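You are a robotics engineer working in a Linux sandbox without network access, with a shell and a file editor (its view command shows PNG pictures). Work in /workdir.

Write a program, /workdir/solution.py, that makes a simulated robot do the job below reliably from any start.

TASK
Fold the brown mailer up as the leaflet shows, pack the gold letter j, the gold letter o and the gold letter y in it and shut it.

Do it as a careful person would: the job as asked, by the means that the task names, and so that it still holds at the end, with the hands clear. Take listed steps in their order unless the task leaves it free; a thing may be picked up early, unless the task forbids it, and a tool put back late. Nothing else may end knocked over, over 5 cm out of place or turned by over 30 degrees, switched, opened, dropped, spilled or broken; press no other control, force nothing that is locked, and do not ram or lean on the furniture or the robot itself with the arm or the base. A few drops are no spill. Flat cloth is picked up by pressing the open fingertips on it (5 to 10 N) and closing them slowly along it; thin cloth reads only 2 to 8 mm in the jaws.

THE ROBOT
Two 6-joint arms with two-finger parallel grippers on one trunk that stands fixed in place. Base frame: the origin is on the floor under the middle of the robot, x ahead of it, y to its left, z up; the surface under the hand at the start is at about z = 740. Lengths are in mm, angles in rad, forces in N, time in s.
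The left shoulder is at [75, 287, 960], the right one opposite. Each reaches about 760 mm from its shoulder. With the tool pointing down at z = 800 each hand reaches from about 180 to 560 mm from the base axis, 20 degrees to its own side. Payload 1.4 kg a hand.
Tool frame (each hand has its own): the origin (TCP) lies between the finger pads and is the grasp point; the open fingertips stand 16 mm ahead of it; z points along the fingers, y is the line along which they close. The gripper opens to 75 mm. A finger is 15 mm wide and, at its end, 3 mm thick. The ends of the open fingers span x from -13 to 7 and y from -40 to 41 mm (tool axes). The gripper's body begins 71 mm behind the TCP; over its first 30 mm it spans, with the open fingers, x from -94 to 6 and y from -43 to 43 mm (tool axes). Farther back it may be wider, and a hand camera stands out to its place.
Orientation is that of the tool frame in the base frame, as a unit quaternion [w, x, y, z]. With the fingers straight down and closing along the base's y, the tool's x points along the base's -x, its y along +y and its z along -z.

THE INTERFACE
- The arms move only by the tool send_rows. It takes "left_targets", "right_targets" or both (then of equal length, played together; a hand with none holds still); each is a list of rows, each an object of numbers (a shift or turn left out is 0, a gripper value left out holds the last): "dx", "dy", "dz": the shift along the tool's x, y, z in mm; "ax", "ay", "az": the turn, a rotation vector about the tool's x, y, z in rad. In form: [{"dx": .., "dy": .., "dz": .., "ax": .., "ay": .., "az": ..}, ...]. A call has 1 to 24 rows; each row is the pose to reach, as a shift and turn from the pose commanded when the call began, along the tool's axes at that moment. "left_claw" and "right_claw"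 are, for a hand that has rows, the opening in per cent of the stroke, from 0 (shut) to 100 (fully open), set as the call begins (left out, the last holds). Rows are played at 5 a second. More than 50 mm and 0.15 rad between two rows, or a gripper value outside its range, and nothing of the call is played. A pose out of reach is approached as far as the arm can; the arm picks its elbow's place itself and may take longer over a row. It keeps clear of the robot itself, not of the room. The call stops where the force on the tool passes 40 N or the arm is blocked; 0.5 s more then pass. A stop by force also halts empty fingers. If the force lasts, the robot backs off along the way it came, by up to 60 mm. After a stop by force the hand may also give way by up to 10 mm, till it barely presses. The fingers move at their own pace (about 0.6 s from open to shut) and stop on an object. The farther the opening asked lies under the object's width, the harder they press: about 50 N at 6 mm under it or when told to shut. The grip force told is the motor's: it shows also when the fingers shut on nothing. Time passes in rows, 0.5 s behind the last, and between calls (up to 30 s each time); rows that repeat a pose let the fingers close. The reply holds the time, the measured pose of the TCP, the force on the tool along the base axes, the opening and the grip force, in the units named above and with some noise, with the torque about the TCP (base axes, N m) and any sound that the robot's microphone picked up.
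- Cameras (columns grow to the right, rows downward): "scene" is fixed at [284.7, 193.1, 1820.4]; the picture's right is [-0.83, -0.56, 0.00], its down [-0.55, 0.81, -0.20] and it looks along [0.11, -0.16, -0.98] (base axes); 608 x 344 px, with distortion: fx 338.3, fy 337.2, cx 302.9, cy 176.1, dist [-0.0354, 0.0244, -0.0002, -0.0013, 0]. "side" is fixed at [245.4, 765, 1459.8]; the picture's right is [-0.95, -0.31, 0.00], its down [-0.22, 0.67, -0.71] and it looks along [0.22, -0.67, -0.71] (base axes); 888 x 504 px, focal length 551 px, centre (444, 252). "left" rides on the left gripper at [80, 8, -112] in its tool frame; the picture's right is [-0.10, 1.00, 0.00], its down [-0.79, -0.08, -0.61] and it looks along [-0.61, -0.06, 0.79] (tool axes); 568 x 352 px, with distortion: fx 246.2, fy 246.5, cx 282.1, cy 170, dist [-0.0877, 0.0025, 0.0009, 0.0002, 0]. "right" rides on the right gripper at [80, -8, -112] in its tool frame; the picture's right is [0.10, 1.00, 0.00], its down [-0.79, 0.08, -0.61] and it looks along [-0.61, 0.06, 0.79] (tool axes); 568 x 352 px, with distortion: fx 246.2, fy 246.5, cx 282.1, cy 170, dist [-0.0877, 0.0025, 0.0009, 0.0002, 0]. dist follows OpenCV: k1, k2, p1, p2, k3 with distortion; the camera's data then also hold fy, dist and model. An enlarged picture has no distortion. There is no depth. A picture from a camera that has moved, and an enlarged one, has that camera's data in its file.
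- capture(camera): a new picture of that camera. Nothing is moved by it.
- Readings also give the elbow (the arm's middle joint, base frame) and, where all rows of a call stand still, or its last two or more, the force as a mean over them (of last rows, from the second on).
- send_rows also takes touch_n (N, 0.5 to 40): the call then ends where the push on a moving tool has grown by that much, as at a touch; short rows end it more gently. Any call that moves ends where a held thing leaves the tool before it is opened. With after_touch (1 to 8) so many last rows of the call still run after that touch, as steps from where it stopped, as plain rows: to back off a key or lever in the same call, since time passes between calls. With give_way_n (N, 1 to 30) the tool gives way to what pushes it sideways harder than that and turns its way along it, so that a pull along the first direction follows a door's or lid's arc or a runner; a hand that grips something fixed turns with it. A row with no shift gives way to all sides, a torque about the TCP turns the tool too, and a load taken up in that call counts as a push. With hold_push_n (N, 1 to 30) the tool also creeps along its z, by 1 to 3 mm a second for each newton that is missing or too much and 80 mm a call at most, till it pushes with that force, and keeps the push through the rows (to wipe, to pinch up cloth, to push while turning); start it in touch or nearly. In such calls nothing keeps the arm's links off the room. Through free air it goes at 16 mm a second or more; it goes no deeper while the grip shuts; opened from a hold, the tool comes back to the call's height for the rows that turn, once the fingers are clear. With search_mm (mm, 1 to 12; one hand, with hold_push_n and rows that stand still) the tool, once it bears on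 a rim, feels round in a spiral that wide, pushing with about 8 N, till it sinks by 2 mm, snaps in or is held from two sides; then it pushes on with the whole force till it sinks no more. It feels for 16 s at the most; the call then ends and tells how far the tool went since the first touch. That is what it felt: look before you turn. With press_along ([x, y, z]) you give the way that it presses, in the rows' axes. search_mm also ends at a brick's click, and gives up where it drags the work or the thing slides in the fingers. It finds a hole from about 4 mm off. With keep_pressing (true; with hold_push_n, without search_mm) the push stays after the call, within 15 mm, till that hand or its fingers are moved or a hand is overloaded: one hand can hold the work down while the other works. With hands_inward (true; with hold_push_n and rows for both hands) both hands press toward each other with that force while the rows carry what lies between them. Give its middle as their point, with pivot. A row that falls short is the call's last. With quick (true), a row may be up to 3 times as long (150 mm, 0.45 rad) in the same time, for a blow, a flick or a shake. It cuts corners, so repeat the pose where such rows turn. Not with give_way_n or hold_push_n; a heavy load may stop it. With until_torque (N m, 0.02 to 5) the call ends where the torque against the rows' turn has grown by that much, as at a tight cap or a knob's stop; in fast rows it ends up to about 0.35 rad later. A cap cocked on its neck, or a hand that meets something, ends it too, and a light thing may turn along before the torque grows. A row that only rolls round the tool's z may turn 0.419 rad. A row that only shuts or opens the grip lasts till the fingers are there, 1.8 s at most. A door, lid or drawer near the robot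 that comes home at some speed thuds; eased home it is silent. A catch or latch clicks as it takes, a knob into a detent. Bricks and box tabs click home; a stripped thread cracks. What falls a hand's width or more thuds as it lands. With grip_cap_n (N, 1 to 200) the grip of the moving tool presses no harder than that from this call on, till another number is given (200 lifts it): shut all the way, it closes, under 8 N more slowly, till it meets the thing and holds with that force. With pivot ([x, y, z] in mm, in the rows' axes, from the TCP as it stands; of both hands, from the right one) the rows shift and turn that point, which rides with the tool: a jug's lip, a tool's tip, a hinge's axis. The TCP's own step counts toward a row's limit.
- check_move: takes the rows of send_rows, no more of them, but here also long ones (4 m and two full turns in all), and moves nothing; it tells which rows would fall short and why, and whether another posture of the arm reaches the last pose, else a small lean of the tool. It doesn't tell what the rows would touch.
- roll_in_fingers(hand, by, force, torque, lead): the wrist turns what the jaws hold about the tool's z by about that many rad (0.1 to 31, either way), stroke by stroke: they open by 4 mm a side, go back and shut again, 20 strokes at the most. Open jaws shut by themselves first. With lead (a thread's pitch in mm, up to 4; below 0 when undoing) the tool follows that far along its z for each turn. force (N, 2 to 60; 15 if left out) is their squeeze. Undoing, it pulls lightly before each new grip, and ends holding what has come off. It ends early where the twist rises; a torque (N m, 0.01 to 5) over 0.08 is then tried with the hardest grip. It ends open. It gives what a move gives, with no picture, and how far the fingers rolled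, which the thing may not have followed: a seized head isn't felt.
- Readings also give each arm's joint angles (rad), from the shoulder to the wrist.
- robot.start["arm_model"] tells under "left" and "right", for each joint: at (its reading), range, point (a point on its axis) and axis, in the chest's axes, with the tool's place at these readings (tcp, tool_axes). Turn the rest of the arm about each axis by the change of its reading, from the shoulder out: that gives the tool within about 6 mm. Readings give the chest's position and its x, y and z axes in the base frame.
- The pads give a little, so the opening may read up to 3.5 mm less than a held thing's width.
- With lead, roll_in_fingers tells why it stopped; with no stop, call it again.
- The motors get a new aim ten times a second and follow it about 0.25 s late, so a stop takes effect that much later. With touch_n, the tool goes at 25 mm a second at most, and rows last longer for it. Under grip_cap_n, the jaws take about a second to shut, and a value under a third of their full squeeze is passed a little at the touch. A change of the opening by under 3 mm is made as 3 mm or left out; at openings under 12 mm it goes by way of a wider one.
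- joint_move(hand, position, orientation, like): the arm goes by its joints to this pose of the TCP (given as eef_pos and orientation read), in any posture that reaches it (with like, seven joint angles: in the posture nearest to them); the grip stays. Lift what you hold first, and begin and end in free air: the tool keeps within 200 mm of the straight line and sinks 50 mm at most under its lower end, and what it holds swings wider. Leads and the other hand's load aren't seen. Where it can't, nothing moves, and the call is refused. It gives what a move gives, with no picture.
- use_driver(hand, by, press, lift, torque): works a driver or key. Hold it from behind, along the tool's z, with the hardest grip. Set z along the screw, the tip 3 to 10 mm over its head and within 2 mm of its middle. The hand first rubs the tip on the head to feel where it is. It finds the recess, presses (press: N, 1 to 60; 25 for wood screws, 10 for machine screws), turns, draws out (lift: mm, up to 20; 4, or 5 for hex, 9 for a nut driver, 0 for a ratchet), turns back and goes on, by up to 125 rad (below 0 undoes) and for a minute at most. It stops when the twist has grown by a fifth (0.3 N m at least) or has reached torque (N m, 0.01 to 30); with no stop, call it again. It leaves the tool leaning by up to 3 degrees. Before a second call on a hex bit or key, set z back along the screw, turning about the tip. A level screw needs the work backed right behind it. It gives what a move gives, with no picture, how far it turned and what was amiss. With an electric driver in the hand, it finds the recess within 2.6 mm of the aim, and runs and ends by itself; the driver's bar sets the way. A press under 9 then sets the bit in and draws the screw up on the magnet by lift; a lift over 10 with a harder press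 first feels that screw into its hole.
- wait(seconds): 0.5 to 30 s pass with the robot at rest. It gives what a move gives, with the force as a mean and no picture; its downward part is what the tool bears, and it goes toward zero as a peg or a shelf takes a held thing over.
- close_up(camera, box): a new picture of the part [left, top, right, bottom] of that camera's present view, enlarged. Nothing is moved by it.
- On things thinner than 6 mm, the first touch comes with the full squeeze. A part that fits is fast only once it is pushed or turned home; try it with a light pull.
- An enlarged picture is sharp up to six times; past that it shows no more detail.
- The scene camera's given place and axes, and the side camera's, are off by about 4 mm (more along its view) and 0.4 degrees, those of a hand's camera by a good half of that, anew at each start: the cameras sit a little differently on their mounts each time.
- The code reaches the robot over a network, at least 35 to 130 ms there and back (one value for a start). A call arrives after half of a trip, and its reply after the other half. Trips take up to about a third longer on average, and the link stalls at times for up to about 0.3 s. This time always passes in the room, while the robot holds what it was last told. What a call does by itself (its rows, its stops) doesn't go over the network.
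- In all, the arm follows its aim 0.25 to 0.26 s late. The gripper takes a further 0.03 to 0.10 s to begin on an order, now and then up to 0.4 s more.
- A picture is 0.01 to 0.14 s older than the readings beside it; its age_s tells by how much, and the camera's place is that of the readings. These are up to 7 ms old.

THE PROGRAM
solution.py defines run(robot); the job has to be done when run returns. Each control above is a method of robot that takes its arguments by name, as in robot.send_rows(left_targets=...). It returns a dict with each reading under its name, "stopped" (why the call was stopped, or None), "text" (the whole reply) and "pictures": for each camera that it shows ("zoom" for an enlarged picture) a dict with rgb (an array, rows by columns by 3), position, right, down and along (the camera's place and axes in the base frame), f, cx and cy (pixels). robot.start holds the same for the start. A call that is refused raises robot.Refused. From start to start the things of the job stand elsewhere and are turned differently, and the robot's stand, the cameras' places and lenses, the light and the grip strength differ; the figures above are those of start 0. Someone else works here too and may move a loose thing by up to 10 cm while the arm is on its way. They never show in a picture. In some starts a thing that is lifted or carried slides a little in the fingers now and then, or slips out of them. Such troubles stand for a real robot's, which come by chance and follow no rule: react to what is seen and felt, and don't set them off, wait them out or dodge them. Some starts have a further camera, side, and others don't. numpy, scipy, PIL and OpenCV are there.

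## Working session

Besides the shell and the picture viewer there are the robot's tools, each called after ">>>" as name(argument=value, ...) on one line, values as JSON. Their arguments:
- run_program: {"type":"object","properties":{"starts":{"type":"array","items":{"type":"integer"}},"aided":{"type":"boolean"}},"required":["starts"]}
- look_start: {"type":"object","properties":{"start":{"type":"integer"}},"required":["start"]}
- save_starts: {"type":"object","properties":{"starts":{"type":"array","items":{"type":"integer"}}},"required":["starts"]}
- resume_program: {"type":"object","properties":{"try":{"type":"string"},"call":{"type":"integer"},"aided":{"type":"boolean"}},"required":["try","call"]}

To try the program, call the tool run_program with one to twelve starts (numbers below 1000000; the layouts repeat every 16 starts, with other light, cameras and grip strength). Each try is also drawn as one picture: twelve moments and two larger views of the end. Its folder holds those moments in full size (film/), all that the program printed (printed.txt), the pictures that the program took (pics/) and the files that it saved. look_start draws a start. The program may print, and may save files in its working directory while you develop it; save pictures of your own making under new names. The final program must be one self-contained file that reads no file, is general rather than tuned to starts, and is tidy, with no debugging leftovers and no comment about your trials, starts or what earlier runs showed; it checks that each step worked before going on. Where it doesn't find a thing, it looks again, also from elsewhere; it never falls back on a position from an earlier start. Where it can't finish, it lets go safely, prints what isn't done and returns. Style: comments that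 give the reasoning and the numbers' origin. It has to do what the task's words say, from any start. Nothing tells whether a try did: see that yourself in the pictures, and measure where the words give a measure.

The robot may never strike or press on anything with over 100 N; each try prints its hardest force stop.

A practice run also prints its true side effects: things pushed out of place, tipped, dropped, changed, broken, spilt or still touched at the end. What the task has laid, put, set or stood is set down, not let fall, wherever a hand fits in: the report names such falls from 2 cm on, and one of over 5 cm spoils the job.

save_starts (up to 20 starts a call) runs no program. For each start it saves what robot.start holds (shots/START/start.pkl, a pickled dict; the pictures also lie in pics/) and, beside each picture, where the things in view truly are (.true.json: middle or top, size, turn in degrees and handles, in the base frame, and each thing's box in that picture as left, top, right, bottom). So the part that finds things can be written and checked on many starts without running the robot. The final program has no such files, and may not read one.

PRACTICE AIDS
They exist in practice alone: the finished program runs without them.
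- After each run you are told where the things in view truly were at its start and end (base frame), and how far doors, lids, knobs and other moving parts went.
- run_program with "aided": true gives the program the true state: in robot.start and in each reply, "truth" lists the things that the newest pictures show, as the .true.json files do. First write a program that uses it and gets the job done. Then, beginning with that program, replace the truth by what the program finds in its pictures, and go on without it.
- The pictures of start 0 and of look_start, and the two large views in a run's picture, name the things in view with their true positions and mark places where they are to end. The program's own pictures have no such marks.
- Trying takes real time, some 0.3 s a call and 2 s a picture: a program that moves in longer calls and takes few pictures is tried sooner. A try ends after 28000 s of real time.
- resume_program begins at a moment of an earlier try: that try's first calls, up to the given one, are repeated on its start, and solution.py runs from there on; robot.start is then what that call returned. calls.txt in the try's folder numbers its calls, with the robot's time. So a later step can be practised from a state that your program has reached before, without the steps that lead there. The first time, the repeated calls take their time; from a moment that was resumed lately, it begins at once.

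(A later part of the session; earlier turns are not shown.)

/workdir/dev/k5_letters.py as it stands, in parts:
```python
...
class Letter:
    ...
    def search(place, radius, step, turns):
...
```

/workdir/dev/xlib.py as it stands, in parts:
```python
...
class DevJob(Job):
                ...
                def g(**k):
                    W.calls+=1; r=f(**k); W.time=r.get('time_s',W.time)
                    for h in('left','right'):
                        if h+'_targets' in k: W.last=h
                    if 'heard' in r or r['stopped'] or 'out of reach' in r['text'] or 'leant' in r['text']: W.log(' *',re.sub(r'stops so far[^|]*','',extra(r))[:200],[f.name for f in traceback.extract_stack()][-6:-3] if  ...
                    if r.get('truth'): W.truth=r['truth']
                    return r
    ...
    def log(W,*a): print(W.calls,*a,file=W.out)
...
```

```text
truly, at the start (base frame, mm): brown mailer middle [380.0, 224.0, 741.0], turned -105.0 degrees; gold letter j middle [487.0, -126.0, 757.0], turned 100.0 degrees; brown mailer inside top [384.0, 223.0, 743.0], turned -105.0 degrees; gold letter o middle [574.0, -111.0, 757.0], turned 100.0 degrees; gold letter y middle [660.0, -96.0, 757.0], turned 100.0 degrees; brown mailer front wall middle [285.0, 249.0, 741.0], turned to 0.0 degrees (shut 90.0, open 0.0); brown mailer right outer wall middle [346.0, 92.0, 741.0], turned to 0.0 degrees (shut 90.0, open 0.0); brown mailer right front ear middle [255.0, 130.0, 741.0], turned to -0.0 degrees (shut 90.0, open 0.0); brown mailer back wall middle [476.0, 199.0, 741.0], turned to -0.0 degrees (shut 90.0, open 0.0); brown mailer right wall top middle [335.0, 53.0, 741.0], turned to 0.0 degrees (shut 90.0, open 0.0); brown mailer right back ear middle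 [444.0, 81.0, 741.0], turned to 0.0 degrees (shut 90.0, open 0.0); brown mailer left front ear middle [317.0, 367.0, 741.0], turned to -0.0 degrees (shut 90.0, open 0.0); brown mailer left outer wall middle [415.0, 356.0, 741.0], turned to 0.0 degrees (shut 90.0, open 0.0); brown mailer right inner wall middle [325.0, 14.0, 741.0], turned to 0.0 degrees (shut 90.0, open 0.0); brown mailer left back ear middle [506.0, 318.0, 741.0], turned to 0.0 degrees (shut 90.0, open 0.0); brown mailer left wall top middle [425.0, 395.0, 741.0], turned to 0.0 degrees (shut 90.0, open 0.0)
truly, at the end (base frame, mm): brown mailer middle [376.0, 152.0, 741.0], turned -89.0 degrees; gold letter j middle [403.0, 153.0, 751.0], turned 177.0 degrees; brown mailer inside top [380.0, 152.0, 743.0], turned -89.0 degrees; gold letter o middle [361.0, 200.0, 751.0], turned 86.0 degrees; gold letter y middle [372.0, 100.0, 751.0], turned 92.0 degrees; brown mailer left wall top middle [374.0, 247.0, 817.0], turned to 88.0 degrees (shut 90.0, open 0.0); brown mailer left front ear middle [340.0, 246.0, 778.0], turned to 89.6 degrees (shut 90.0, open 0.0); brown mailer left outer wall middle [374.0, 250.0, 779.0], turned to 89.6 degrees (shut 90.0, open 0.0); brown mailer left inner wall middle [375.0, 243.0, 780.0], turned to 91.5 degrees (shut 90.0, open 0.0); brown mailer left lid wing middle [376.0, 237.0, 786.0], turned to 93.3 degrees (shut 90.0, open 0.0); brown mailer left back ear middle [408.0, 248.0, 777.0], turned to 89.6 degrees (shut 90.0, open 0.0)
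truly, parts that move: brown mailer front wall turns from 90 (shut) to 0 (open) degrees: 0 at the start, 0 to 92.2 on the way, 89.3 at the end; brown mailer right outer wall turns from 90 (shut) to 0 (open) degrees: 0 at the start, -0.1 to 90.4 on the way, 89.7 at the end; brown mailer right front ear turns from 90 (shut) to 0 (open) degrees: -0 at the start, -0 to 172 on the way, 89.6 at the end; brown mailer back wall turns from 90 (shut) to 0 (open) degrees: -0 at the start, -0.3 to 91 on the way, 91 at the end; brown mailer right wall top turns from 90 (shut) to 0 (open) degrees: 0 at the start, -1 to 97.9 on the way, 92.7 at the end; brown mailer right back ear turns from 90 (shut) to 0 (open) degrees: 0 at the start, 0 to 172 on the way, 89.6 at the end; brown mailer left front ear turns from 90 (shut) to 0 (open) degrees: -0 at the start, -0 to 172 on the way, 89.6 at the end; brown mailer left outer wall turns from 90 (shut) to 0 (open) degrees: 0 at the start, -0.1 to 92 on the way, 89.6 at the end
DONE 585 1112.6

start 213: the program ran to its end; ended at 1147 s after 598 calls; force stops 1, the hardest at 40 N; side effects: none; picture: runs/069_start213/film.png
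truly, at the start (base frame, mm): brown mailer middle [372.0, 174.0, 741.0], turned -87.0 degrees; gold letter j middle [246.0, -182.0, 757.0], turned 91.0 degrees; brown mailer inside top [376.0, 174.0, 743.0], turned -87.0 degrees; gold letter o middle [334.0, -181.0, 757.0], turned 91.0 degrees; gold letter y middle [422.0, -180.0, 757.0], turned 91.0 degrees; brown mailer right front ear middle [280.0, 46.0, 741.0], turned to -0.0 degrees (shut 90.0, open 0.0); order board middle [334.0, -181.0, 744.0], turned 91.0 degrees; brown mailer front wall middle [273.0, 169.0, 741.0], turned to 0.0 degrees (shut 90.0, open 0.0); brown mailer right inner wall middle [382.0, -43.0, 741.0], turned to 0.0 degrees (shut 90.0, open 0.0); brown mailer right outer wall middle [378.0, 38.0, 741.0], turned to 0.0 degrees (shut 90.0, open 0.0); brown mailer right wall top middle [380.0, -3.0, 741.0], turned to 0.0 degrees (shut 90.0, open 0.0); brown mailer left front ear middle [269.0, 291.0, 741.0], turned to -0.0 degrees (shut 90.0, open 0.0); brown mailer right back ear middle [475.0, 56.0, 741.0], turned to 0.0 degrees (shut 90.0, open 0.0); brown mailer back wall middle [471.0, 178.0, 741.0], turned to -0.0 degrees (shut 90.0, open 0.0); brown mailer left outer wall middle [365.0, 309.0, 741.0], turned to 0.0 degrees (shut 90.0, open 0.0); brown mailer left wall top middle [363.0, 350.0, 741.0], turned to 0.0 degrees (shut 90.0, open 0.0)
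truly, at the end (base frame, mm): brown mailer middle [384.0, 137.0, 741.0], turned -90.0 degrees; gold letter j middle [404.0, 135.0, 751.0], turned 178.0 degrees; brown mailer inside top [388.0, 137.0, 743.0], turned -90.0 degrees; gold letter o middle [359.0, 186.0, 751.0], turned 51.0 degrees; gold letter y middle [359.0, 87.0, 751.0], turned 92.0 degrees; brown mailer left wall top middle [385.0, 232.0, 817.0], turned to 87.8 degrees (shut 90.0, open 0.0); brown mailer left front ear middle [350.0, 232.0, 778.0], turned to 89.6 degrees (shut 90.0, open 0.0); brown mailer left outer wall middle [385.0, 236.0, 779.0], turned to 89.6 degrees (shut 90.0, open 0.0); brown mailer left inner wall middle [385.0, 228.0, 780.0], turned to 91.7 degrees (shut 90.0, open 0.0); brown mailer left lid wing middle [386.0, 223.0, 786.0], turned to 92.4 degrees (shut 90.0, open 0.0); brown mailer left back ear middle [418.0, 232.0, 777.0], turned to 89.6 degrees (shut 90.0, open 0.0)
truly, parts that move: brown mailer right front ear turns from 90 (shut) to 0 (open) degrees: -0 at the start, -0 to 172 on the way, 89.6 at the end; brown mailer front wall turns from 90 (shut) to 0 (open) degrees: 0 at the start, -0.1 to 92.2 on the way, 89.3 at the end; brown mailer right inner wall turns from 90 (shut) to 0 (open) degrees: 0 at the start, 0 to 107.5 on the way, 86.5 at the end; brown mailer right outer wall turns from 90 (shut) to 0 (open) degrees: 0 at the start, -0.1 to 90.4 on the way, 89.7 at the end; brown mailer right wall top turns from 90 (shut) to 0 (open) degrees: 0 at the start, -0.4 to 98 on the way, 92.9 at the end; brown mailer left front ear turns from 90 (shut) to 0 (open) degrees: -0 at the start, -0 to 172 on the way, 89.6 at the end; brown mailer right back ear turns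 from 90 (shut) to 0 (open) degrees: 0 at the start, 0 to 171.9 on the way, 89.6 at the end; brown mailer back wall turns from 90 (shut) to 0 (open) degrees: -0 at the start, -0.2 to 91 on the way, 91 at the end
DONE 598 1147.4

start 214: the program ran to its end; ended at 1115 s after 591 calls; force stops 1, the hardest at 40 N; side effects: none; picture: runs/069_start214/film.png
truly, at the start (base frame, mm): brown mailer middle [304.0, 119.0, 741.0], turned -103.0 degrees; gold letter j middle [273.0, -222.0, 757.0], turned 56.0 degrees; brown mailer inside top [308.0, 118.0, 743.0], turned -103.0 degrees; gold letter o middle [346.0, -271.0, 757.0], turned 56.0 degrees; gold letter y middle [419.0, -320.0, 757.0], turned 56.0 degrees; brown mailer right outer wall middle [275.0, -14.0, 741.0], turned to 0.0 degrees (shut 90.0, open 0.0); brown mailer right inner wall middle [257.0, -93.0, 741.0], turned to 0.0 degrees (shut 90.0, open 0.0); brown mailer right front ear middle [182.0, 21.0, 741.0], turned to -0.0 degrees (shut 90.0, open 0.0); brown mailer front wall middle [208.0, 141.0, 741.0], turned to 0.0 degrees (shut 90.0, open 0.0); brown mailer right wall top middle [266.0, -53.0, 741.0], turned to 0.0 degrees (shut 90.0, open 0.0); order board middle [346.0, -271.0, 744.0], turned 56.0 degrees; brown mailer right back ear middle [373.0, -22.0, 741.0], turned to 0.0 degrees (shut 90.0, open 0.0); brown mailer back wall middle [401.0, 98.0, 741.0], turned to -0.0 degrees (shut 90.0, open 0.0); brown mailer left outer wall middle [334.0, 252.0, 741.0], turned to 0.0 degrees (shut 90.0, open 0.0); brown mailer left front ear middle [236.0, 260.0, 741.0], turned to -0.0 degrees (shut 90.0, open 0.0); brown mailer right lid wing middle [471.0, -36.0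, 741.0], turned to 0.0 degrees (shut 90.0, open 0.0)
truly, at the end (base frame, mm): brown mailer middle [373.0, 153.0, 741.0], turned -90.0 degrees; gold letter j middle [398.0, 158.0, 751.0], turned -178.0 degrees; brown mailer inside top [377.0, 153.0, 743.0], turned -90.0 degrees; gold letter o middle [360.0, 203.0, 751.0], turned 122.0 degrees; gold letter y middle [359.0, 105.0, 751.0], turned 92.0 degrees; brown mailer left wall top middle [372.0, 248.0, 816.0], turned to 90.9 degrees (shut 90.0, open 0.0); brown mailer left front ear middle [338.0, 248.0, 778.0], turned to 89.6 degrees (shut 90.0, open 0.0); order board middle [346.0, -272.0, 744.0], turned 56.0 degrees; brown mailer left outer wall middle [372.0, 252.0, 779.0], turned to 89.6 degrees (shut 90.0, open 0.0); brown mailer left inner wall middle [372.0, 245.0, 779.0], turned to 88.5 degrees (shut 90.0, open 0.0); brown mailer left lid wing middle [374.0, 239.0, 786.0], turned to 92.4 degrees (shut 90.0, open 0.0); brown mailer left back ear middle [405.0, 249.0, 777.0], turned to 89.6 degrees (shut 90.0, open 0.0)
truly, parts that move: brown mailer right outer wall turns from 90 (shut) to 0 (open) degrees: 0 at the start, -0.1 to 90.4 on the way, 89.7 at the end; brown mailer right inner wall turns from 90 (shut) to 0 (open) degrees: 0 at the start, 0 to 105.7 on the way, 86.1 at the end; brown mailer right front ear turns from 90 (shut) to 0 (open) degrees: -0 at the start, -0 to 172 on the way, 89.6 at the end; brown mailer front wall turns from 90 (shut) to 0 (open) degrees: 0 at the start, 0 to 92.2 on the way, 89.3 at the end; brown mailer right wall top turns from 90 (shut) to 0 (open) degrees: 0 at the start, -1.5 to 98 on the way, 93.4 at the end; brown mailer right back ear turns from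 90 (shut) to 0 (open) degrees: 0 at the start, 0 to 172 on the way, 89.6 at the end; brown mailer back wall turns from 90 (shut) to 0 (open) degrees: -0 at the start, -0.5 to 91 on the way, 91 at the end; brown mailer left outer wall turns from 90 (shut) to 0 (open) degrees: 0 at the start, -0.1 to 92.3 on the way, 89.6 at the end
DONE 591 1115.2

start 215: the program ran to its end; ended at 1201 s after 617 calls; force stops 2, the hardest at 40 N; side effects: none; picture: runs/069_start215/film.png
truly, at the start (base frame, mm): brown mailer middle [329.0, 171.0, 741.0], turned -90.0 degrees; gold letter j middle [317.0, -154.0, 757.0], turned 41.0 degrees; brown mailer inside top [333.0, 171.0, 743.0], turned -90.0 degrees; gold letter o middle [374.0, -220.0, 757.0], turned 41.0 degrees; gold letter y middle [433.0, -286.0, 757.0], turned 41.0 degrees; order board middle [374.0, -220.0, 744.0], turned 41.0 degrees; brown mailer back wall middle [428.0, 171.0, 741.0], turned to -0.0 degrees (shut 90.0, open 0.0); brown mailer right outer wall middle [329.0, 35.0, 741.0], turned to 0.0 degrees (shut 90.0, open 0.0); brown mailer front wall middle [230.0, 171.0, 741.0], turned to 0.0 degrees (shut 90.0, open 0.0); brown mailer right back ear middle [426.0, 48.0, 741.0], turned to 0.0 degrees (shut 90.0, open 0.0); brown mailer left back ear middle [426.0, 293.0, 741.0], turned to 0.0 degrees (shut 90.0, open 0.0); brown mailer left outer wall middle [328.0, 307.0, 741.0], turned to 0.0 degrees (shut 90.0, open 0.0); brown mailer lid middle [525.0, 171.0, 741.0], turned to -0.0 degrees (shut 90.0, open 0.0); brown mailer right wall top middle [329.0, -6.0, 741.0], turned to 0.0 degrees (shut 90.0, open 0.0); brown mailer right front ear middle [231.0, 48.0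, 741.0], turned to -0.0 degrees (shut 90.0, open 0.0); brown mailer left front ear middle [231.0, 293.0, 741.0], turned to -0.0 degrees (shut 90.0, open 0.0)
truly, at the end (base frame, mm): brown mailer middle [369.0, 148.0, 741.0], turned -90.0 degrees; gold letter j middle [397.0, 150.0, 751.0], turned -180.0 degrees; brown mailer inside top [373.0, 148.0, 743.0], turned -90.0 degrees; gold letter o middle [358.0, 197.0, 751.0], turned 76.0 degrees; gold letter y middle [358.0, 96.0, 751.0], turned 93.0 degrees; brown mailer left wall top middle [369.0, 243.0, 816.0], turned to 91.4 degrees (shut 90.0, open 0.0); brown mailer left front ear middle [335.0, 243.0, 778.0], turned to 89.6 degrees (shut 90.0, open 0.0); brown mailer left outer wall middle [369.0, 246.0, 779.0], turned to 89.6 degrees (shut 90.0, open 0.0); brown mailer left inner wall middle [369.0, 239.0, 779.0], turned to 88.1 degrees (shut 90.0, open 0.0); brown mailer left lid wing middle [370.0, 233.0, 786.0], turned to 93.5 degrees (shut 90.0, open 0.0); brown mailer left back ear middle [402.0, 243.0, 777.0], turned to 89.6 degrees (shut 90.0, open 0.0)
truly, parts that move: brown mailer back wall turns from 90 (shut) to 0 (open) degrees: -0 at the start, -0.3 to 91 on the way, 91 at the end; brown mailer right outer wall turns from 90 (shut) to 0 (open) degrees: 0 at the start, -0.1 to 90.4 on the way, 89.7 at the end; brown mailer front wall turns from 90 (shut) to 0 (open) degrees: 0 at the start, 0 to 92.2 on the way, 89.3 at the end; brown mailer right back ear turns from 90 (shut) to 0 (open) degrees: 0 at the start, 0 to 170.7 on the way, 89.6 at the end; brown mailer left back ear turns from 90 (shut) to 0 (open) degrees: 0 at the start, 0 to 172 on the way, 89.6 at the end; brown mailer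 left outer wall turns from 90 (shut) to 0 (open) degrees: 0 at the start, -0.1 to 92.1 on the way, 89.6 at the end; brown mailer lid turns from 90 (shut) to 0 (open) degrees: -0 at the start, -1 to 91.2 on the way, 91.2 at the end; brown mailer right wall top turns from 90 (shut) to 0 (open) degrees: 0 at the start, -0.9 to 98.1 on the way, 93.4 at the end
DONE 617 1201.1

start 216: the program ran to its end; ended at 1192 s after 610 calls; force stops 0; side effects: none; picture: runs/069_start216/film.png
truly, at the start (base frame, mm): brown mailer middle [385.0, 253.0, 741.0], turned -107.0 degrees; gold letter j middle [399.0, -75.0, 757.0], turned 93.0 degrees; brown mailer inside top [389.0, 252.0, 743.0], turned -107.0 degrees; gold letter o middle [487.0, -71.0, 757.0], turned 93.0 degrees; gold letter y middle [574.0, -67.0, 757.0], turned 93.0 degrees; brown mailer front wall middle [290.0, 282.0, 741.0], turned to 0.0 degrees (shut 90.0, open 0.0); brown mailer right front ear middle [256.0, 164.0, 741.0], turned to -0.0 degrees (shut 90.0, open 0.0); brown mailer right outer wall middle [345.0, 123.0, 741.0], turned to 0.0 degrees (shut 90.0, open 0.0); brown mailer right wall top middle [333.0, 84.0, 741.0], turned to 0.0 degrees (shut 90.0, open 0.0); brown mailer back wall middle [480.0, 224.0, 741.0], turned to -0.0 degrees (shut 90.0, open 0.0); brown mailer left front ear middle [327.0, 399.0, 741.0], turned to -0.0 degrees (shut 90.0, open 0.0); brown mailer right back ear middle [442.0, 107.0, 741.0], turned to 0.0 degrees (shut 90.0, open 0.0); brown mailer left outer wall middle [424.0, 383.0, 741.0], turned to 0.0 degrees (shut 90.0, open 0.0); brown mailer right inner wall middle [322.0, 45.0, 741.0], turned to 0.0 degrees (shut 90.0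, open 0.0); brown mailer left back ear middle [514.0, 342.0, 741.0], turned to 0.0 degrees (shut 90.0, open 0.0); brown mailer left wall top middle [436.0, 422.0, 741.0], turned to 0.0 degrees (shut 90.0, open 0.0)
truly, at the end (base frame, mm): brown mailer middle [383.0, 154.0, 741.0], turned -91.0 degrees; brown mailer inside top [387.0, 153.0, 743.0], turned -91.0 degrees; gold letter o middle [374.0, 205.0, 751.0], turned 73.0 degrees; gold letter y middle [388.0, 154.0, 751.0], turned 89.0 degrees; brown mailer left wall top middle [384.0, 249.0, 817.0], turned to 85.6 degrees (shut 90.0, open 0.0); brown mailer left front ear middle [350.0, 249.0, 778.0], turned to 89.6 degrees (shut 90.0, open 0.0); brown mailer left outer wall middle [384.0, 252.0, 779.0], turned to 89.7 degrees (shut 90.0, open 0.0); brown mailer left inner wall middle [384.0, 245.0, 780.0], turned to 93.8 degrees (shut 90.0, open 0.0); brown mailer left lid wing middle [386.0, 239.0, 786.0], turned to 93.1 degrees (shut 90.0, open 0.0); brown mailer left back ear middle [417.0, 248.0, 777.0], turned to 89.6 degrees (shut 90.0, open 0.0)
truly, parts that move: brown mailer front wall turns from 90 (shut) to 0 (open) degrees: 0 at the start, 0 to 92.2 on the way, 89.3 at the end; brown mailer right front ear turns from 90 (shut) to 0 (open) degrees: -0 at the start, -0 to 171.9 on the way, 89.6 at the end; brown mailer right outer wall turns from 90 (shut) to 0 (open) degrees: 0 at the start, -0.1 to 90.4 on the way, 89.7 at the end; brown mailer right wall top turns from 90 (shut) to 0 (open) degrees: 0 at the start, -2.1 to 97.6 on the way, 93.3 at the end; brown mailer back wall turns from 90 (shut) to 0 (open) degrees: -0 at the start, -0.3 to 91 on the way, 91 at the end; brown mailer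 left front ear turns from 90 (shut) to 0 (open) degrees: -0 at the start, -0 to 172 on the way, 89.6 at the end; brown mailer right back ear turns from 90 (shut) to 0 (open) degrees: 0 at the start, 0 to 171 on the way, 89.6 at the end; brown mailer left outer wall turns from 90 (shut) to 0 (open) degrees: 0 at the start, -0.1 to 92.2 on the way, 89.7 at the end
Setback in packing the letters: the letter y is not in the fingers.
DONE 610 1191.6

start 220: the program ran to its end; ended at 932 s after 528 calls; force stops 3, the hardest at 40 N; side effects: none; picture: runs/069_start220/film.png
truly, at the start (base frame, mm): brown mailer middle [412.0, 170.0, 741.0], turned -68.0 degrees; gold letter j middle [549.0, -147.0, 757.0], turned -92.0 degrees; brown mailer inside top [416.0, 171.0, 743.0], turned -68.0 degrees; gold letter o middle [462.0, -144.0, 757.0], turned -92.0 degrees; gold letter y middle [374.0, -140.0, 757.0], turned -92.0 degrees; brown mailer front wall middle [321.0, 132.0, 741.0], turned to 0.0 degrees (shut 90.0, open 0.0); brown mailer left front ear middle [275.0, 246.0, 741.0], turned to -0.0 degrees (shut 90.0, open 0.0); brown mailer left outer wall middle [360.0, 296.0, 741.0], turned to 0.0 degrees (shut 90.0, open 0.0); brown mailer left wall top middle [345.0, 333.0, 741.0], turned to 0.0 degrees (shut 90.0, open 0.0); brown mailer back wall middle [504.0, 208.0, 741.0], turned to -0.0 degrees (shut 90.0, open 0.0); brown mailer left back ear middle [456.0, 320.0, 741.0], turned to 0.0 degrees (shut 90.0, open 0.0); brown mailer left inner wall middle [329.0, 370.0, 741.0], turned to 0.0 degrees (shut 90.0, open 0.0); brown mailer right front ear middle [369.0, 19.0, 741.0], turned to -0.0 degrees (shut 90.0, open 0.0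); brown mailer right outer wall middle [464.0, 44.0, 741.0], turned to 0.0 degrees (shut 90.0, open 0.0); brown mailer right back ear middle [549.0, 94.0, 741.0], turned to 0.0 degrees (shut 90.0, open 0.0); brown mailer right wall top middle [480.0, 6.0, 741.0], turned to 0.0 degrees (shut 90.0, open 0.0)
truly, at the end (base frame, mm): brown mailer middle [514.0, 221.0, 741.0], turned -68.0 degrees; gold letter j middle [549.0, -147.0, 757.0], turned -92.0 degrees; brown mailer inside top [518.0, 222.0, 743.0], turned -68.0 degrees; gold letter o middle [462.0, -144.0, 757.0], turned -92.0 degrees; gold letter y middle [374.0, -140.0, 757.0], turned -92.0 degrees; brown mailer left wall top middle [456.0, 366.0, 793.0], turned to 41.5 degrees (shut 90.0, open 0.0); brown mailer left inner wall middle [468.0, 336.0, 814.0], turned to 70.1 degrees (shut 90.0, open 0.0); brown mailer left front ear middle [412.0, 283.0, 786.0], turned to 88.6 degrees (shut 90.0, open 0.0); brown mailer left outer wall middle [467.0, 339.0, 766.0], turned to 40.1 degrees (shut 90.0, open 0.0)
truly, parts that move: brown mailer front wall turns from 90 (shut) to 0 (open) degrees: 0 at the start, -0.1 to 92.2 on the way, 40.3 at the end; brown mailer left front ear turns from 90 (shut) to 0 (open) degrees: -0 at the start, -0 to 172 on the way, 88.6 at the end; brown mailer left outer wall turns from 90 (shut) to 0 (open) degrees: 0 at the start, -0.1 to 90.7 on the way, 40.1 at the end; brown mailer left wall top turns from 90 (shut) to 0 (open) degrees: 0 at the start, -0.6 to 71.9 on the way, 41.5 at the end; brown mailer back wall turns from 90 (shut) to 0 (open) degrees: -0 at the start, -0.1 to 88 on the way, 34.3 at the end; brown mailer left back ear turns from 90 (shut) to 0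 (open) degrees: 0 at the start, 0 to 172 on the way, 89.1 at the end; brown mailer left inner wall turns from 90 (shut) to 0 (open) degrees: 0 at the start, 0 to 118.4 on the way, 70.1 at the end; brown mailer right front ear turns from 90 (shut) to 0 (open) degrees: -0 at the start, -0 to 172 on the way, 71 at the end
Setback in raising front and back and locking the left wall: the tabs did not click.
Setback in raising front and back and locking the left wall: the mailer has been moved.
Setback in raising front and back and locking the left wall: the mailer has been moved.
Setback in raising front and back and locking the left wall: the mailer has been moved.
Setback in raising front and back and locking the left wall: the mailer has been moved.
STOPPED 528 build_left_wall Unfinished('raising front and back and locking the left wall did not work in five attempts')
```

```bash
cd /workdir/runs && for s in 069_start204 069_start220; do echo $s; awk '/front held/{p=1} /retreat/{print; exit} p' $s/log.txt | grep -v "seat b[952] " | cut -c1-150 | head -42; done
```

```text
069_start204
302 front held r [-10. -69.  74.] F [-2. -1. 11.] w 62.3 box[400. 190.  21.] t0 Rfe=90 F=86
305 front up 10 r [ -3. -69.  72.] F [-2. -1. 10.] w 62.1 box[400. 190.  21.] t0 Rfe=89 F=92
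311 wall 0+66 lean -14 l [66. 96. 54.] F [2. 0. 3.] w 2.3 box[398. 190.  21.] t0 Lbe=89 B=65
312   seen 64 l [68. 95. 54.] F [2. 0. 3.] w 2.3 
321 wall 23+65 lean -9 l [44. 95. 46.] F [0. 0. 3.] w 2.3 box[396. 190.  22.] t0 Lbe=89 B=88
322  look moved [3.7 0.9 0.1] err [ 5.2  0.9 -0.6] share 0.85 147
322   seen 96 l [40. 94. 46.] F [0. 0. 3.] w 2.3 
323 settling 3.7 r [ -5. -70.  67.] F [-6. -2. 14.] w 62.3 Rfe=88 Rbe=89 B=88
324 settling 2.4 r [ -7. -69.  67.] F [ 6.  0. 13.] w 62.0 Rfe=88 Rbe=89 B=88
325 settling 1.5 r [ -6. -69.  66.] F [ 2.  0. 14.] w 62.0 Rfe=87 Rbe=89 B=88
326 both held 13 1.2 r [ -7. -70.  67.] F [ 0. -0. 13.] w 62.1 box[396. 190.  22.] t0 Rfe=87 Rbe=88 B=88
329 helper off l [ 34. 245. 157.] F [-1. -1. -1.] w 30.3 box[396. 190.  22.] t0 F=92 B=88 Lid=-0
331  look moved [ 0.2 -0.2  1.8] err [5.3 0.6 1.3] share 0.84 188
331   seen 89 92 l [ 42. 244. 157.] F [-1. -1. -1.] w 30.3 
334  look moved [-0.2  0.8  0. ] err [5.1 1.5 1.3] share 0.82 190
335 up l [-24. 109.  63.] F [-0.  1.  0.] w 6.5 box[397. 189.  22.] t0 Lt=-0 Lo=86 Li=19
336  r 27.0 phi -16 l [-23. 127.  93.] F [ 0.  1. -1.] w 44.5 Lt=0 Li=19 Lo=82
337  r 30.1 phi 11 l [-22. 114.  96.] F [ 1.  1. -0.] w 44.5 Lt=1 Li=19 Lo=89
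338  r 34.2 phi 36 l [-22. 100.  95.] F [-1.  2.  2.] w 44.3 Lt=11 Li=35 Lo=90
339  r 33.3 phi 59 l [-23.  92.  85.] F [0. 3. 2.] w 44.3 Lt=28 Li=43 Lo=90
340  r 34.8 phi 86 l [-23.  86.  71.] F [0. 2. 4.] w 44.5 Lt=56 Li=43 Lo=90
341  r 35.9 phi 115 l [-23.  88.  54.] F [ 1. -1.  4.] w 44.6 Lt=66 Lo=90 Li=63
342  r 37.8 phi 143 l [-23.  98.  41.] F [-0. -1.  2.] w 44.6 Lo=88 Lt=70 Li=86
342 == kept roll1 t=653 box[396. 189.  22.] t0 Lfe=90 Lo=88 Lt=70 Li=86 Rfe=91 Rbe=90 Lbe=90 Ro=19 F=91 B=88
346 seat b0 N12 j l [16. 93. 21.] bank -1 F [-7.  1. 21.] w 8.3 90.0 68.2 111.8 t0
347 seat b14 N21 j l [24. 78. 17.] bank 4 F [-9. 18. 25.] w 9.8 90.4 70.3 109.7 t0
348  * | stopped in row 2 (left hand): the force on the tool passed its limit at 40 N (the readings are from after the stop); the commanded pose is no
350 seat b14 N21 j13 l [29. 78. 16.] bank 7 F [-3. -0. 20.] w 14.3 90.3 69.5 110.5 t0
351  * | stopped in row 3 (left hand): the held thing left the tool; the commanded pose is now the measured one ['seat_tabs', 'press_rim', 'go']
359 seat b0 N12 j l [14. 88. 16.] bank -2 F [-6. -3. 18.] w 8.7 89.9 69.3 110.8 t0
360  * | stopped in row 5 (left hand): the force on the tool passed its limit at 40 N (the readings are from after the stop); the commanded pose is no
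362 seat b14 N24 j l [21. 75. 13.] bank 5 F [-8. 10. 25.] w 9.4 90.4 69.1 111.0 t0
363 seat b14 N24 j13 l [24. 76. 15.] bank 7 F [-5.  2. 25.] w 15.0 90.4 68.7 109.0 t0
364  * | stopped in row 3 (left hand): the held thing left the tool; the commanded pose is now the measured one ['seat_tabs', 'press_rim', 'go']
372 seat b0 N12 j l [17. 85. 16.] bank -2 F [-4. -4. 15.] w 8.7 90.0 68.5 111.5 t0
373 seat b14 N26 j l [23. 78. 13.] bank 4 F [-6. 13. 26.] w 9.4 90.4 69.7 110.3 t0
374 seat b14 N26 j13 l [25. 76. 14.] bank 6 F [-5.  7. 27.] w 16.6 90.6 69.4 105.9 t0
375  * | stopped in row 3 (left hand): the held thing left the tool; the commanded pose is now the measured one ['seat_tabs', 'press_rim', 'go']
383 seat b0 N12 j l [17. 87. 17.] bank -2 F [-5. -4. 15.] w 8.7 90.0 69.0 111.1 t0
384 seat b14 N26 j l [22. 82. 12.] bank 5 F [-6. 15. 27.] w 9.5 90.4 70.4 109.7 t0
385 seat b14 N26 j13 l [24. 81. 14.] bank 7 F [-5.  4. 27.] w 15.2 90.4 68.8 109.5 t0
386  * | stopped in row 3 (left hand): the held thing left the tool; the commanded pose is now the measured one ['seat_tabs', 'press_rim', 'go']
069_start220
312 front held r [ -8. -69.  75.] F [-3. -0. 11.] w 61.6 box[398. 191.  21.] t0 Rfe=90 F=86
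315 front up 9 r [ -1. -68.  74.] F [-3. -0. 10.] w 61.6 box[398. 191.  21.] t0 Rfe=90 F=92
321 wall 0+69 lean -17 l [62. 96. 52.] F [2. 0. 3.] w 2.2 box[396. 192.  22.] t0 Lbe=89 B=68
322   seen 67 l [65. 94. 52.] F [2. 0. 3.] w 2.2 
331 wall 25+63 lean -7 l [44. 94. 48.] F [ 2. -1.  3.] w 2.2 box[395. 192.  23.] t0 Lbe=90 B=88
332   seen 88 l [44. 94. 48.] F [ 2. -1.  3.] w 2.2 
333 settling 4.9 r [  0. -69.  69.] F [-3. -0. 14.] w 61.6 Rfe=89 Rbe=89 B=88
334 settling 3.5 r [ -1. -68.  69.] F [ 3.  1. 16.] w 61.5 Rfe=89 Rbe=89 B=88
335 settling 2.7 r [ -2. -68.  68.] F [ 1. -1. 13.] w 61.5 Rfe=89 Rbe=89 B=88
336 both held 9 1.9 r [ -1. -69.  68.] F [ 3. -1. 15.] w 61.5 box[395. 192.  23.] t0 Rbe=88 Rfe=88 B=88
339 helper off l [ 42. 245. 159.] F [2. 0. 1.] w 30.3 box[395. 192.  23.] t0 F=92 B=88 Lid=-0
340   seen 107 88 l [ 43. 245. 159.] F [2. 0. 1.] w 30.3 
343 up l [-23. 108.  63.] F [-2.  3. -0.] w 6.5 box[395. 192.  23.] t0 Lt=-0 Lo=88 Li=19
344  r 26.5 phi -19 l [-24. 128.  92.] F [-0.  1. -1.] w 44.4 Lt=0 Li=19 Lo=83
345  r 29.1 phi 6 l [-23. 117.  96.] F [-0. -0. -0.] w 44.4 Lt=1 Li=19 Lo=89
346  r 33.5 phi 34 l [-23. 101.  95.] F [-1.  3.  1.] w 44.2 Lt=11 Li=35 Lo=90
347  r 34.5 phi 61 l [-24.  90.  85.] F [-1.  2.  2.] w 44.4 Lt=28 Li=44 Lo=90
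348  r 33.3 phi 84 l [-23.  87.  72.] F [2. 1. 5.] w 44.5 Lt=51 Li=45 Lo=90
349  r 34.9 phi 112 l [-23.  88.  56.] F [2. 0. 4.] w 44.5 Lt=66 Lo=90 Li=60
350  r 35.7 phi 141 l [-22.  99.  43.] F [ 1. -1.  3.] w 44.5 Lt=70 Lo=88 Li=84
350 == kept roll1 t=659 box[395. 190.  23.] t0 Lfe=90 Lt=70 Lo=88 Li=84 Rfe=89 Rbe=88 Lbe=89 Ro=18 F=91
354 seat b0 N12 j l [17. 95. 21.] bank -0 F [-7.  1. 23.] w 8.2 90.1 67.7 112.3 t0
355 seat b14 N21 j l [24. 83. 18.] bank 5 F [-5. 17. 26.] w 10.3 90.4 70.0 110.0 t0
356  * | stopped in row 1 (left hand): the force on the tool passed its limit at 40 N (the readings are from after the stop); the commanded pose is no
358  * | stopped in row 3 (left hand): the held thing left the tool; the commanded pose is now the measured one ['seat_tabs', 'press_rim', 'go']
360 seat b14 N21 j13 l [28. 82. 16.] bank 8 F [-3.  3. 21.] w 14.8 90.3 63.1 116.6 t0
361  * | stopped in row 3 (left hand): the held thing left the tool; the commanded pose is now the measured one ['seat_tabs', 'press_rim', 'go']
369 seat b0 N12 j l [15. 87. 16.] bank -2 F [-5. -5. 15.] w 8.7 90.1 65.8 114.2 t0
370 seat b14 N24 j l [20. 82. 13.] bank 5 F [-8. 13. 24.] w 9.6 90.4 67.7 112.3 t0
371 seat b14 N24 j13 l [24. 82. 14.] bank 8 F [-4.  2. 23.] w 13.9 90.3 70.6 109.5 t0
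372  * | stopped in row 3 (left hand): the held thing left the tool; the commanded pose is now the measured one ['seat_tabs', 'press_rim', 'go']
380 seat b0 N12 j l [16. 87. 16.] bank -1 F [-6. -3. 18.] w 8.7 90.0 66.9 113.1 t0
381 seat b14 N26 j l [18. 85. 12.] bank 5 F [-9. 16. 27.] w 9.6 90.4 68.7 111.3 t0
382  * | stopped in row 2 (left hand): the force on the tool passed its limit at 40 N (the readings are from after the stop); the commanded pose is no
384 seat b14 N26 j13 l [24. 83. 14.] bank 9 F [-3.  2. 25.] w 14.5 90.3 71.9 108.1 t0
385  * | stopped in row 3 (left hand): the held thing left the tool; the commanded pose is now the measured one ['seat_tabs', 'press_rim', 'go']
393 seat b0 N12 j l [17. 89. 15.] bank -1 F [-3. -3. 15.] w 8.7 90.0 69.2 110.9 t0
394 seat b14 N26 j l [19. 87. 11.] bank 6 F [-7. 17. 25.] w 10.0 90.4 71.6 108.5 t0
395  * | stopped in row 2 (left hand): the force on the tool passed its limit at 40 N (the readings are from after the stop); the commanded pose is no
397 seat b14 N26 j13 l [25. 85. 14.] bank 9 F [-4.  3. 27.] w 14.2 90.3 67.3 112.6 t0
398  * | stopped in row 3 (left hand): the held thing left the tool; the commanded pose is now the measured one ['seat_tabs', 'press_rim', 'go']
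403 !! retreat Setback('the tabs did not click') ['build_left_wall', 'roll_in', 'seat_tabs'] box[404. 181.  23.] t0 Lo=90 Li=107 Lbe=90 Lt=70 Lfe=90 R
```

```bash
cd /workdir/runs && python3 - <<'EOF'
import glob,re
for f in sorted(glob.glob('069_start*/log.txt')):
    L=open(f).read().split('\n'); cur=None; out=[]
    print(f[4:12], ' '.join(re.sub(r'\d+ (settling|both held \d+) (\S+) .*? w \S+ (box.*t\d )?',r'[\2] ',l) for l in L if re.search('settling|both held',l))[:170], [l.split(' t0 ')[-1] for l in L if 'helper off' in l][:1], [l.split()[2:4] for l in L if re.search(r'seen \d+ \d+ l',l)][:1])
    for l in L:
        m=re.match(r'\d+ up ([lr]) (\[[^\]]*\]) F (\[[^\]]*\]).*?(t\d+).*?[LR]o=(\d+)',l)
        if m: cur=[m[1]]; out.append(cur)
        m=re.match(r'\d+  r ([\d.]+) phi (-?\d+).*w \S+ (.*)',l)
        if m and cur is not None:
            d=dict(x.split('=') for x in m[3].split()); g=lambda k:[v for n,v in d.items() if n[1]==k] or ['?']
            cur.append('%d/%s(%s,%s)'%(float(m[1]),m[2],g('t')[0],g('i')[0]))
    for c in out: print('    ',' '.join(c))
EOF
```

```text
start200 [4.1] Rbe=89 Rfe=88 B=84 [3.1] Rbe=89 Rfe=87 B=84 [2.7] Rbe=89 Rfe=88 B=84 [2.7] Rbe=89 Rfe=88 B=84 ['F=92 B=84 Lid=-0'] [['91', '84']]
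     l 26/-14(0,19) 30/14(1,19) 31/39(14,37) 30/64(35,41) 32/90(66,42) 34/123(86,54) 37/136(94,58)
     r 23/-26(1,18) 24/-8(1,18) 38/24(3,22) 40/51(14,42) 37/76(24,66) 32/117(21,117) 32/146(20,136)
start204 [3.7] Rfe=88 Rbe=89 B=88 [2.4] Rfe=88 Rbe=89 B=88 [1.5] Rfe=87 Rbe=89 B=88 [1.2] Rfe=87 Rbe=88 B=88 ['F=92 B=88 Lid=-0'] [['89', '92']]
     l 27/-16(0,19) 30/11(1,19) 34/36(11,35) 33/59(28,43) 34/86(56,43) 35/115(66,63) 37/143(70,86)
start206 [4.7] Rfe=89 Rbe=81 B=87 [3.0] Rfe=88 Rbe=81 B=87 [2.2] Rfe=88 Rbe=81 B=87 [1.3] Rfe=87 Rbe=81 B=87 ['F=92 B=87 Lid=-0'] [['87', '87']]
     l 25/-17(0,19) 26/7(1,19) 28/29(12,34) 34/56(25,43) 34/81(52,44) 37/109(67,57) 37/137(71,81)
     r 23/-25(1,18) 24/-5(1,19) 37/28(4,24) 38/56(16,45) 35/81(21,73) 32/124(18,123) 32/145(17,137)
start208 [4.4] Rfe=88 Rbe=88 B=88 [2.9] Rfe=87 Rbe=88 B=88 [1.7] Rfe=87 Rbe=88 B=88 [0.6] Rfe=87 Rbe=88 B=88 ['F=92 B=88 Lid=0'] [['92', '88']]
     l 27/-16(0,19) 30/13(1,19) 33/37(11,35) 32/61(29,43) 32/88(61,43) 35/115(67,67) 38/141(72,85)
     r 23/-25(1,18) 27/-3(1,19) 36/29(5,25) 37/59(18,44) 36/86(29,67) 33/125(27,112) 33/149(25,130)
start209 [4.8] Rfe=90 Rbe=83 B=87 [3.5] Rfe=90 Rbe=83 B=87 [2.2] Rfe=89 Rbe=83 B=87 [1.3] Rfe=89 Rbe=83 B=87 ['F=92 B=87 Lid=-0'] [['94', '87']]
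     l 25/-17(0,19) 27/9(1,19) 32/36(12,37) 36/63(31,44) 34/88(54,48) 33/118(66,67) 34/142(70,84)
     r 24/-20(1,18) 26/3(1,19) 37/36(7,29) 38/63(24,46) 36/93(55,52) 32/127(83,58) 32/140(88,60)
start211 [5.2] Rfe=89 Rbe=89 B=89 [3.5] Rfe=88 Rbe=89 B=89 [2.2] Rfe=87 Rbe=89 B=89 [1.2] Rfe=87 Rbe=89 B=89 ['F=92 B=88 Lid=0'] [['86', '88']]
     l 25/-16(1,19) 29/12(1,19) 34/39(11,37) 33/65(31,44) 33/94(62,44) 34/121(66,70) 35/140(71,81)
     r 23/-23(1,19) 24/-2(1,19) 37/31(5,25) 38/59(17,46) 35/89(21,81) 31/124(19,118) 33/148(17,136)
start212 [4.5] Rbe=89 Rfe=89 B=86 [3.2] Rbe=89 Rfe=88 B=86 [2.2] Rbe=89 Rfe=88 B=86 [2.0] Rbe=89 Rfe=88 B=86 ['F=92 B=86 Lid=0'] [['91', '86']]
     l 27/-20(0,19) 28/4(1,19) 32/30(10,33) 34/56(25,43) 33/82(51,44) 34/109(66,59) 36/140(72,83)
     r 23/-27(1,18) 25/-5(1,19) 34/27(5,25) 35/54(16,44) 34/81(48,47) 33/118(89,45) 30/139(98,51)
start213 [4.6] Rfe=89 Rbe=89 B=88 [3.1] Rfe=88 Rbe=89 B=88 [2.1] Rbe=89 Rfe=87 B=88 [1.8] Rbe=88 Rfe=87 B=88 ['F=92 B=88 Lid=-0'] [['95', '87']]
     l 25/-17(0,18) 27/9(1,18) 28/30(13,34) 33/60(27,40) 33/83(54,41) 36/107(67,56) 37/136(71,82)
     r 22/-26(1,17) 24/-10(1,17) 34/20(3,20) 35/45(14,38) 35/75(45,42) 33/112(90,38) 30/137(98,49)
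start214 [4.4] Rfe=88 Rbe=89 B=86 [3.0] Rfe=88 Rbe=89 B=86 [2.4] Rbe=89 Rfe=88 B=86 [1.6] Rbe=88 Rfe=88 B=86 ['F=92 B=86 Lid=-0'] [['92', '85']]
     l 27/-18(0,19) 29/7(1,19) 31/33(13,39) 34/62(30,44) 33/88(56,45) 33/117(66,64) 34/140(69,83)
     r 23/-25(1,17) 24/-6(1,18) 36/25(4,24) 37/53(16,44) 36/80(42,49) 34/122(90,46) 31/141(98,52)
start215 [5.0] Rfe=89 Rbe=89 B=88 [3.5] Rfe=89 Rbe=89 B=88 [2.4] Rfe=88 Rbe=89 B=88 [1.9] Rfe=88 Rbe=89 B=88 ['F=92 B=88 Lid=0'] [['88', '88']]
     l 26/-16(0,19) 28/11(1,19) 31/36(12,35) 31/63(31,41) 31/89(60,41) 34/112(67,61) 36/140(71,83)
     r 23/-27(0,16) 24/-11(1,17) 33/19(4,22) 34/46(15,40) 33/74(45,42) 35/113(89,38) 31/136(98,48)
start216 [4.7] Rfe=87 Rbe=89 B=86 [3.3] Rfe=86 Rbe=89 B=86 [2.2] Rfe=86 Rbe=89 B=86 [1.8] Rfe=85 Rbe=88 B=86 ['F=91 B=86 Lid=-0'] [['97', '87']]
     l 26/-15(0,19) 29/14(2,20) 31/38(14,39) 36/64(34,43) 34/91(62,45) 34/121(67,71) 36/140(70,84)
     r 22/-22(1,18) 24/-4(1,18) 35/25(5,26) 36/50(16,44) 34/77(44,48) 34/118(85,47) 33/145(97,56)
start220 [4.9] Rfe=89 Rbe=89 B=88 [3.5] Rfe=89 Rbe=89 B=88 [2.7] Rfe=89 Rbe=89 B=88 [1.9] Rbe=88 Rfe=88 B=88 ['F=92 B=88 Lid=-0'] [['107', '88']]
     l 26/-19(0,19) 29/6(1,19) 33/34(11,35) 34/61(28,44) 33/84(51,45) 34/112(66,60) 35/141(70,84)
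```

```bash
cd /workdir/runs && for s in 200 216; do echo $s; awk '/kept build_right_wall/{p=1} /kept pack_letters/{print; exit} p' 069_start$s/log.txt | grep -v -E "slots|dark" | cut -c1-190; done; for s in 069_start*; do echo $s $(grep -E "^[0-9]+ (plan|down|shift|!!)" $s/log.txt | sed -E 's/^[0-9]+ plan (.) ([0-9.]+) slot (\S+) (w[0-9]+) lean ([0-9]+).*/| \1 \2 \4 l\5/; s/^[0-9]+ down . .* w (\S+).*/->\1/; s/^[0-9]+ !!.*/!!/; s/^[0-9]+ shift.*/SHIFT/'); done
```

```text
200
407 == kept build_right_wall t=734 box[377. 143.  -2.] t0 Lt=85 Lfe=90 Lo=90 Li=94 Lbe=90
411 letters o 0.97 [485. -72. -88.] e[  -1.    1. -181.] j 0.97 [398. -76.  92.] e[ 0.  1. -1.] y 0.96 [572. -67.  94.] e[-1.  1.  1.] 
411 plan j 2.5 slot -48 w15 lean 33 r [-185. -690.  244.] F [1. 0. 1.] w 25.9 
411   at [-11. -50.  90.] wall 13 axis [17.  0.] l [-221.  389.  244.] F [ 0. -0. -0.] w 25.9 
415 seen b 0.88 [398. -77.  92.] e[ 0.  0. -1.] 
420 grip j r [  18. -204.   14.] F [-1. -1.  1.] w 7.0 
427 down j r [-21. -35.  18.] F [ 0. -1.  3.] w 7.0 
436 inside j 0.93 [-13. -48.  88.] e[1. 1. 0.] {'j': [-13.0, -50.0, 3.0], 'o': [117.0, -212.0, 9.0], 'y': [204.0, -205.0, 9.0]}
438 plan o 2.4 slot 48 w48 lean 15 r [-185. -691.  241.] F [1. 0. 1.] w 25.9 
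438   at [  -7.   44. -120.] wall 11 axis [22. 15.] l [-219.  389.  242.] F [-1. -1. -1.] w 74.6 
442 seen b 0.89 [485. -73. -86.] e[  -1.   -1. -179.] 
447 grip o r [ 116. -210.   11.] F [4. 2. 1.] w 29.3 
448  travel tight {'room': 1, 'a': 32, 'b': 13, 'tried': 58}
454 down o r [-9. 41. 12.] F [-1. -1. -0.] w 25.7 
464 inside o 0.94 [   0.   47. -100.] e[   0.    0. -178.] j 0.93 [-13. -49.  88.] e[1. 0. 0.] {'j': [-14.0, -49.0, 3.0], 'o': [0.0, 46.0, 3.0], 'y': [202.0, -203.0, 9.0]}
466 plan y 2.9 slot 0 w15 lean 33 r [-187. -690.  244.] F [ 0. -0.  0.] w 58.8 
466   at [ 5. -0. 90.] wall 12 axis [37.  0.] l [-219.  391.  243.] F [ 0. -0. -0.] w 74.6 
469 seen b 0.92 [573. -69.  94.] e[ 0. -1.  1.] 
474 grip y r [ 223. -200.   13.] F [ 0. -0. -0.] w 0.0 
474 !! retreat Setback('the letter y is not in the fingers') ['pack_letters', 'pack', 'check_grip', 'expect'] box[378. 140.  -2.] t0 Rbe=90 Ro=90 Ri=86 Rt=93 B=89 Rfe=90 F=90
480 survey [377. 141.  -2.] 
486 inside j 0.93 [-14. -50.  88.] e[0. 0. 0.] o 0.93 [   0.   47. -102.] e[   0.    1. -180.] {'j': [-14.0, -49.0, 3.0], 'o': [0.0, 46.0, 3.0], 'y': [135.0, -190.0, 9.0]}
490 letters y 0.96 [507. -52.  92.] e[0. 1. 0.] 
492 letters y 0.96 [507. -52.  92.] e[0. 1. 0.] 
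492 plan y 3.8 slot 0 w15 lean 25 r [-186. -687.  244.] F [ 0. -1.  1.] w 0.0 
492   at [ 5. -0. 90.] wall 15 axis [37.  0.] l [-220.  393.  245.] F [-1. -3. -2.] w 74.6 
496 seen b 0.93 [507. -54.  92.] e[ 0. -1.  0.] 
501 grip y r [ 156. -189.   12.] F [-1. -0.  1.] w 8.9 
502  travel tight {'room': 0, 'a': 29, 'b': 18, 'tried': 33}
508 down y r [22.  2. 20.] F [-0.  0.  2.] w 8.6 
512 survey [377. 141.  -2.] 
518 inside o 0.92 [  -1.   47. -102.] e[  -1.    0. -180.] j 0.90 [-14. -50.  88.] e[ 0. -1.  0.] y 0.88 [-1.  2. 90.] e[-1.  1.  0.] {'j': [-14.0, -49.0, 3.0], 'o': [0.0, 46.0, 3.0], 'y': [
520 == kept pack_letters t=999 box[378. 140.  -2.] t0 Lt=85 Lfe=90 Lo=90 Li=94 Lbe=90
216
397 == kept build_right_wall t=732 box[382. 147.  -1.] t0 Lt=86 Lfe=90 Lo=90 Li=94 Lbe=90
401 letters y 0.96 [569. -71.  92.] e[ 0. -1. -1.] j 0.96 [394. -78.  92.] e[ 0.  0. -1.] o 0.95 [481. -75. -86.] e[  -1.   -1. -179.] 
401 plan j 1.9 slot -48 w15 lean 25 r [-199. -692.  244.] F [ 1. -1.  1.] w 25.7 
401   at [  7. -46.  90.] wall 12 axis [24.  0.] l [-219.  390.  244.] F [ 1. -1. -1.] w 25.7 
405 seen b 0.92 [394. -79.  92.] e[ 0. -1. -1.] 
410 grip j r [   5. -212.   12.] F [-0. -0.  0.] w 8.5 
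417 down j r [ -6. -32.   7.] F [ 0. -0.  2.] w 8.5 
426 inside j 0.93 [  7. -45.  89.] e[ 0.  1. -1.] {'j': [7.0, -45.0, 3.0], 'o': [104.0, -219.0, 9.0], 'y': [191.0, -214.0, 9.0]}
428 plan o 2.1 slot 48 w45 lean 33 r [-200. -687.  242.] F [-0. -0. -0.] w 25.4 
428   at [  -6.   48. -105.] wall 11 axis [24. 15.] l [-220.  390.  243.] F [-1. -2. -1.] w 74.5 
432 seen b 0.78 [480. -76. -86.] e[  -2.   -2. -179.] 
437 grip o r [ 107. -219.   14.] F [-0.  0.  1.] w 26.8 
438  travel tight {'room': 3, 'a': 28, 'b': 14, 'tried': 47}
444 down o r [-5. 46. 14.] F [-1. -2.  0.] w 25.9 
454 inside o 0.93 [ -10.   51. -105.] e[  -2.    1. -179.] j 0.92 [  5. -46.  89.] e[-1. -1. -1.] {'j': [7.0, -45.0, 3.0], 'o': [-9.0, 50.0, 3.0], 'y': [192.0, -213.0, 9.0]}
456 plan y 3.5 slot 0 w15 lean 40 r [-204. -689.  244.] F [-0.  0. -0.] w 56.0 
456   at [17. -0. 90.] wall 13 axis [47.  0.] l [-219.  389.  243.] F [ 0. -1. -0.] w 74.5 
459 seen b 0.87 [569. -72.  92.] e[-1. -2. -1.] 
464 grip y r [ 213. -214.   13.] F [ 0. -0.  1.] w 0.0 
464 !! retreat Setback('the letter y is not in the fingers') ['pack_letters', 'pack', 'check_grip', 'expect'] box[382. 146.  -0.] t0 Rbe=90 Ro=90 Ri=86 Rt=94 B=89 Rfe=90 F=90
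470 survey [382. 147.  -1.] 
476 inside o 0.93 [ -10.   51. -107.] e[  -2.    1. -181.] j 0.92 [  6. -45.  89.] e[-1.  0. -1.] {'j': [7.0, -45.0, 3.0], 'o': [-9.0, 50.0, 3.0], 'y': [106.0, -222.0, 9.0]}
480 letters y 0.96 [483. -77.  92.] e[-1.  0.  0.] 
482 letters y 0.96 [483. -77.  92.] e[-1.  0.  0.] 
482 plan y 3.9 slot 0 w15 lean 33 r [-201. -691.  247.] F [ 1.  0. -0.] w 0.0 
482   at [11. -0. 90.] wall 13 axis [43.  0.] l [-220.  390.  244.] F [-1. -1. -1.] w 74.5 
486 seen b 0.92 [483. -77.  92.] e[-1.  0.  0.] 
491 grip y r [ 128. -218.   13.] F [-1.  1.  0.] w 9.9 
492  travel tight {'room': 6, 'a': 23, 'b': 26, 'tried': 38}
498 down y r [29.  1. 20.] F [ 1. -1.  2.] w 9.9 
503 survey [382. 147.  -1.] 
509 inside o 0.89 [ -10.   51. -107.] e[  -2.    1. -181.] j 0.85 [  6. -45.  91.] e[-1.  0.  1.] y 0.79 [ 6.  1. 91.] e[-1.  1.  1.] {'j': [7.0, -45.0, 3.0], 'o': [-9.0, 50.0, 3.0], 'y': [7
511 == kept pack_letters t=993 box[382. 146.  -0.] t0 Lt=86 Lfe=90 Lo=90 Li=94 Lbe=90
069_start200 | j 2.5 w15 l33 ->7.0 | o 2.4 w48 l15 ->25.7 | y 2.9 w15 l33 !! | y 3.8 w15 l25 ->8.6
069_start204 !! !! !! !! !! !!
069_start206 | j 0.5 w15 l25 ->9.2 | o 3.3 w51 l25 ->30.1 | y 5.6 w15 l46 ->9.6
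069_start208 | j 0.4 w15 l25 ->8.7 | o 1.9 w45 l25 ->26.9 | y 4.5 w15 l25 ->9.7
069_start209 | j 3.8 w15 l5 ->9.4 | o 3.4 w45 l25 ->25.9 | y 4.1 w15 l46 ->9.6 SHIFT
069_start211 | j 0.4 w15 l25 ->9.5 | o 1.9 w45 l25 ->28.1 | y 3.9 w15 l40 ->9.9
069_start212 | j 0.5 w15 l25 ->7.0 | o 3.3 w45 l25 ->26.6 | y 4.9 w15 l46 ->9.8 SHIFT
069_start213 | j 2.4 w15 l5 ->8.6 | o 3.2 w51 l25 ->32.6 | y 3.6 w15 l15 ->9.6
069_start214 | j 2.3 w15 l5 ->9.5 | o 3.3 w51 l25 ->31.1 | y 1.8 w15 l25 ->7.7
069_start215 | j 0.8 w15 l25 ->9.0 | o 3.0 w48 l25 ->27.0 | y 2.7 w15 l15 ->9.3
069_start216 | j 1.9 w15 l25 ->8.5 | o 2.1 w45 l33 ->25.9 | y 3.5 w15 l40 !! | y 3.9 w15 l33 ->9.9
069_start220 !! !! !! !! !! !!
```

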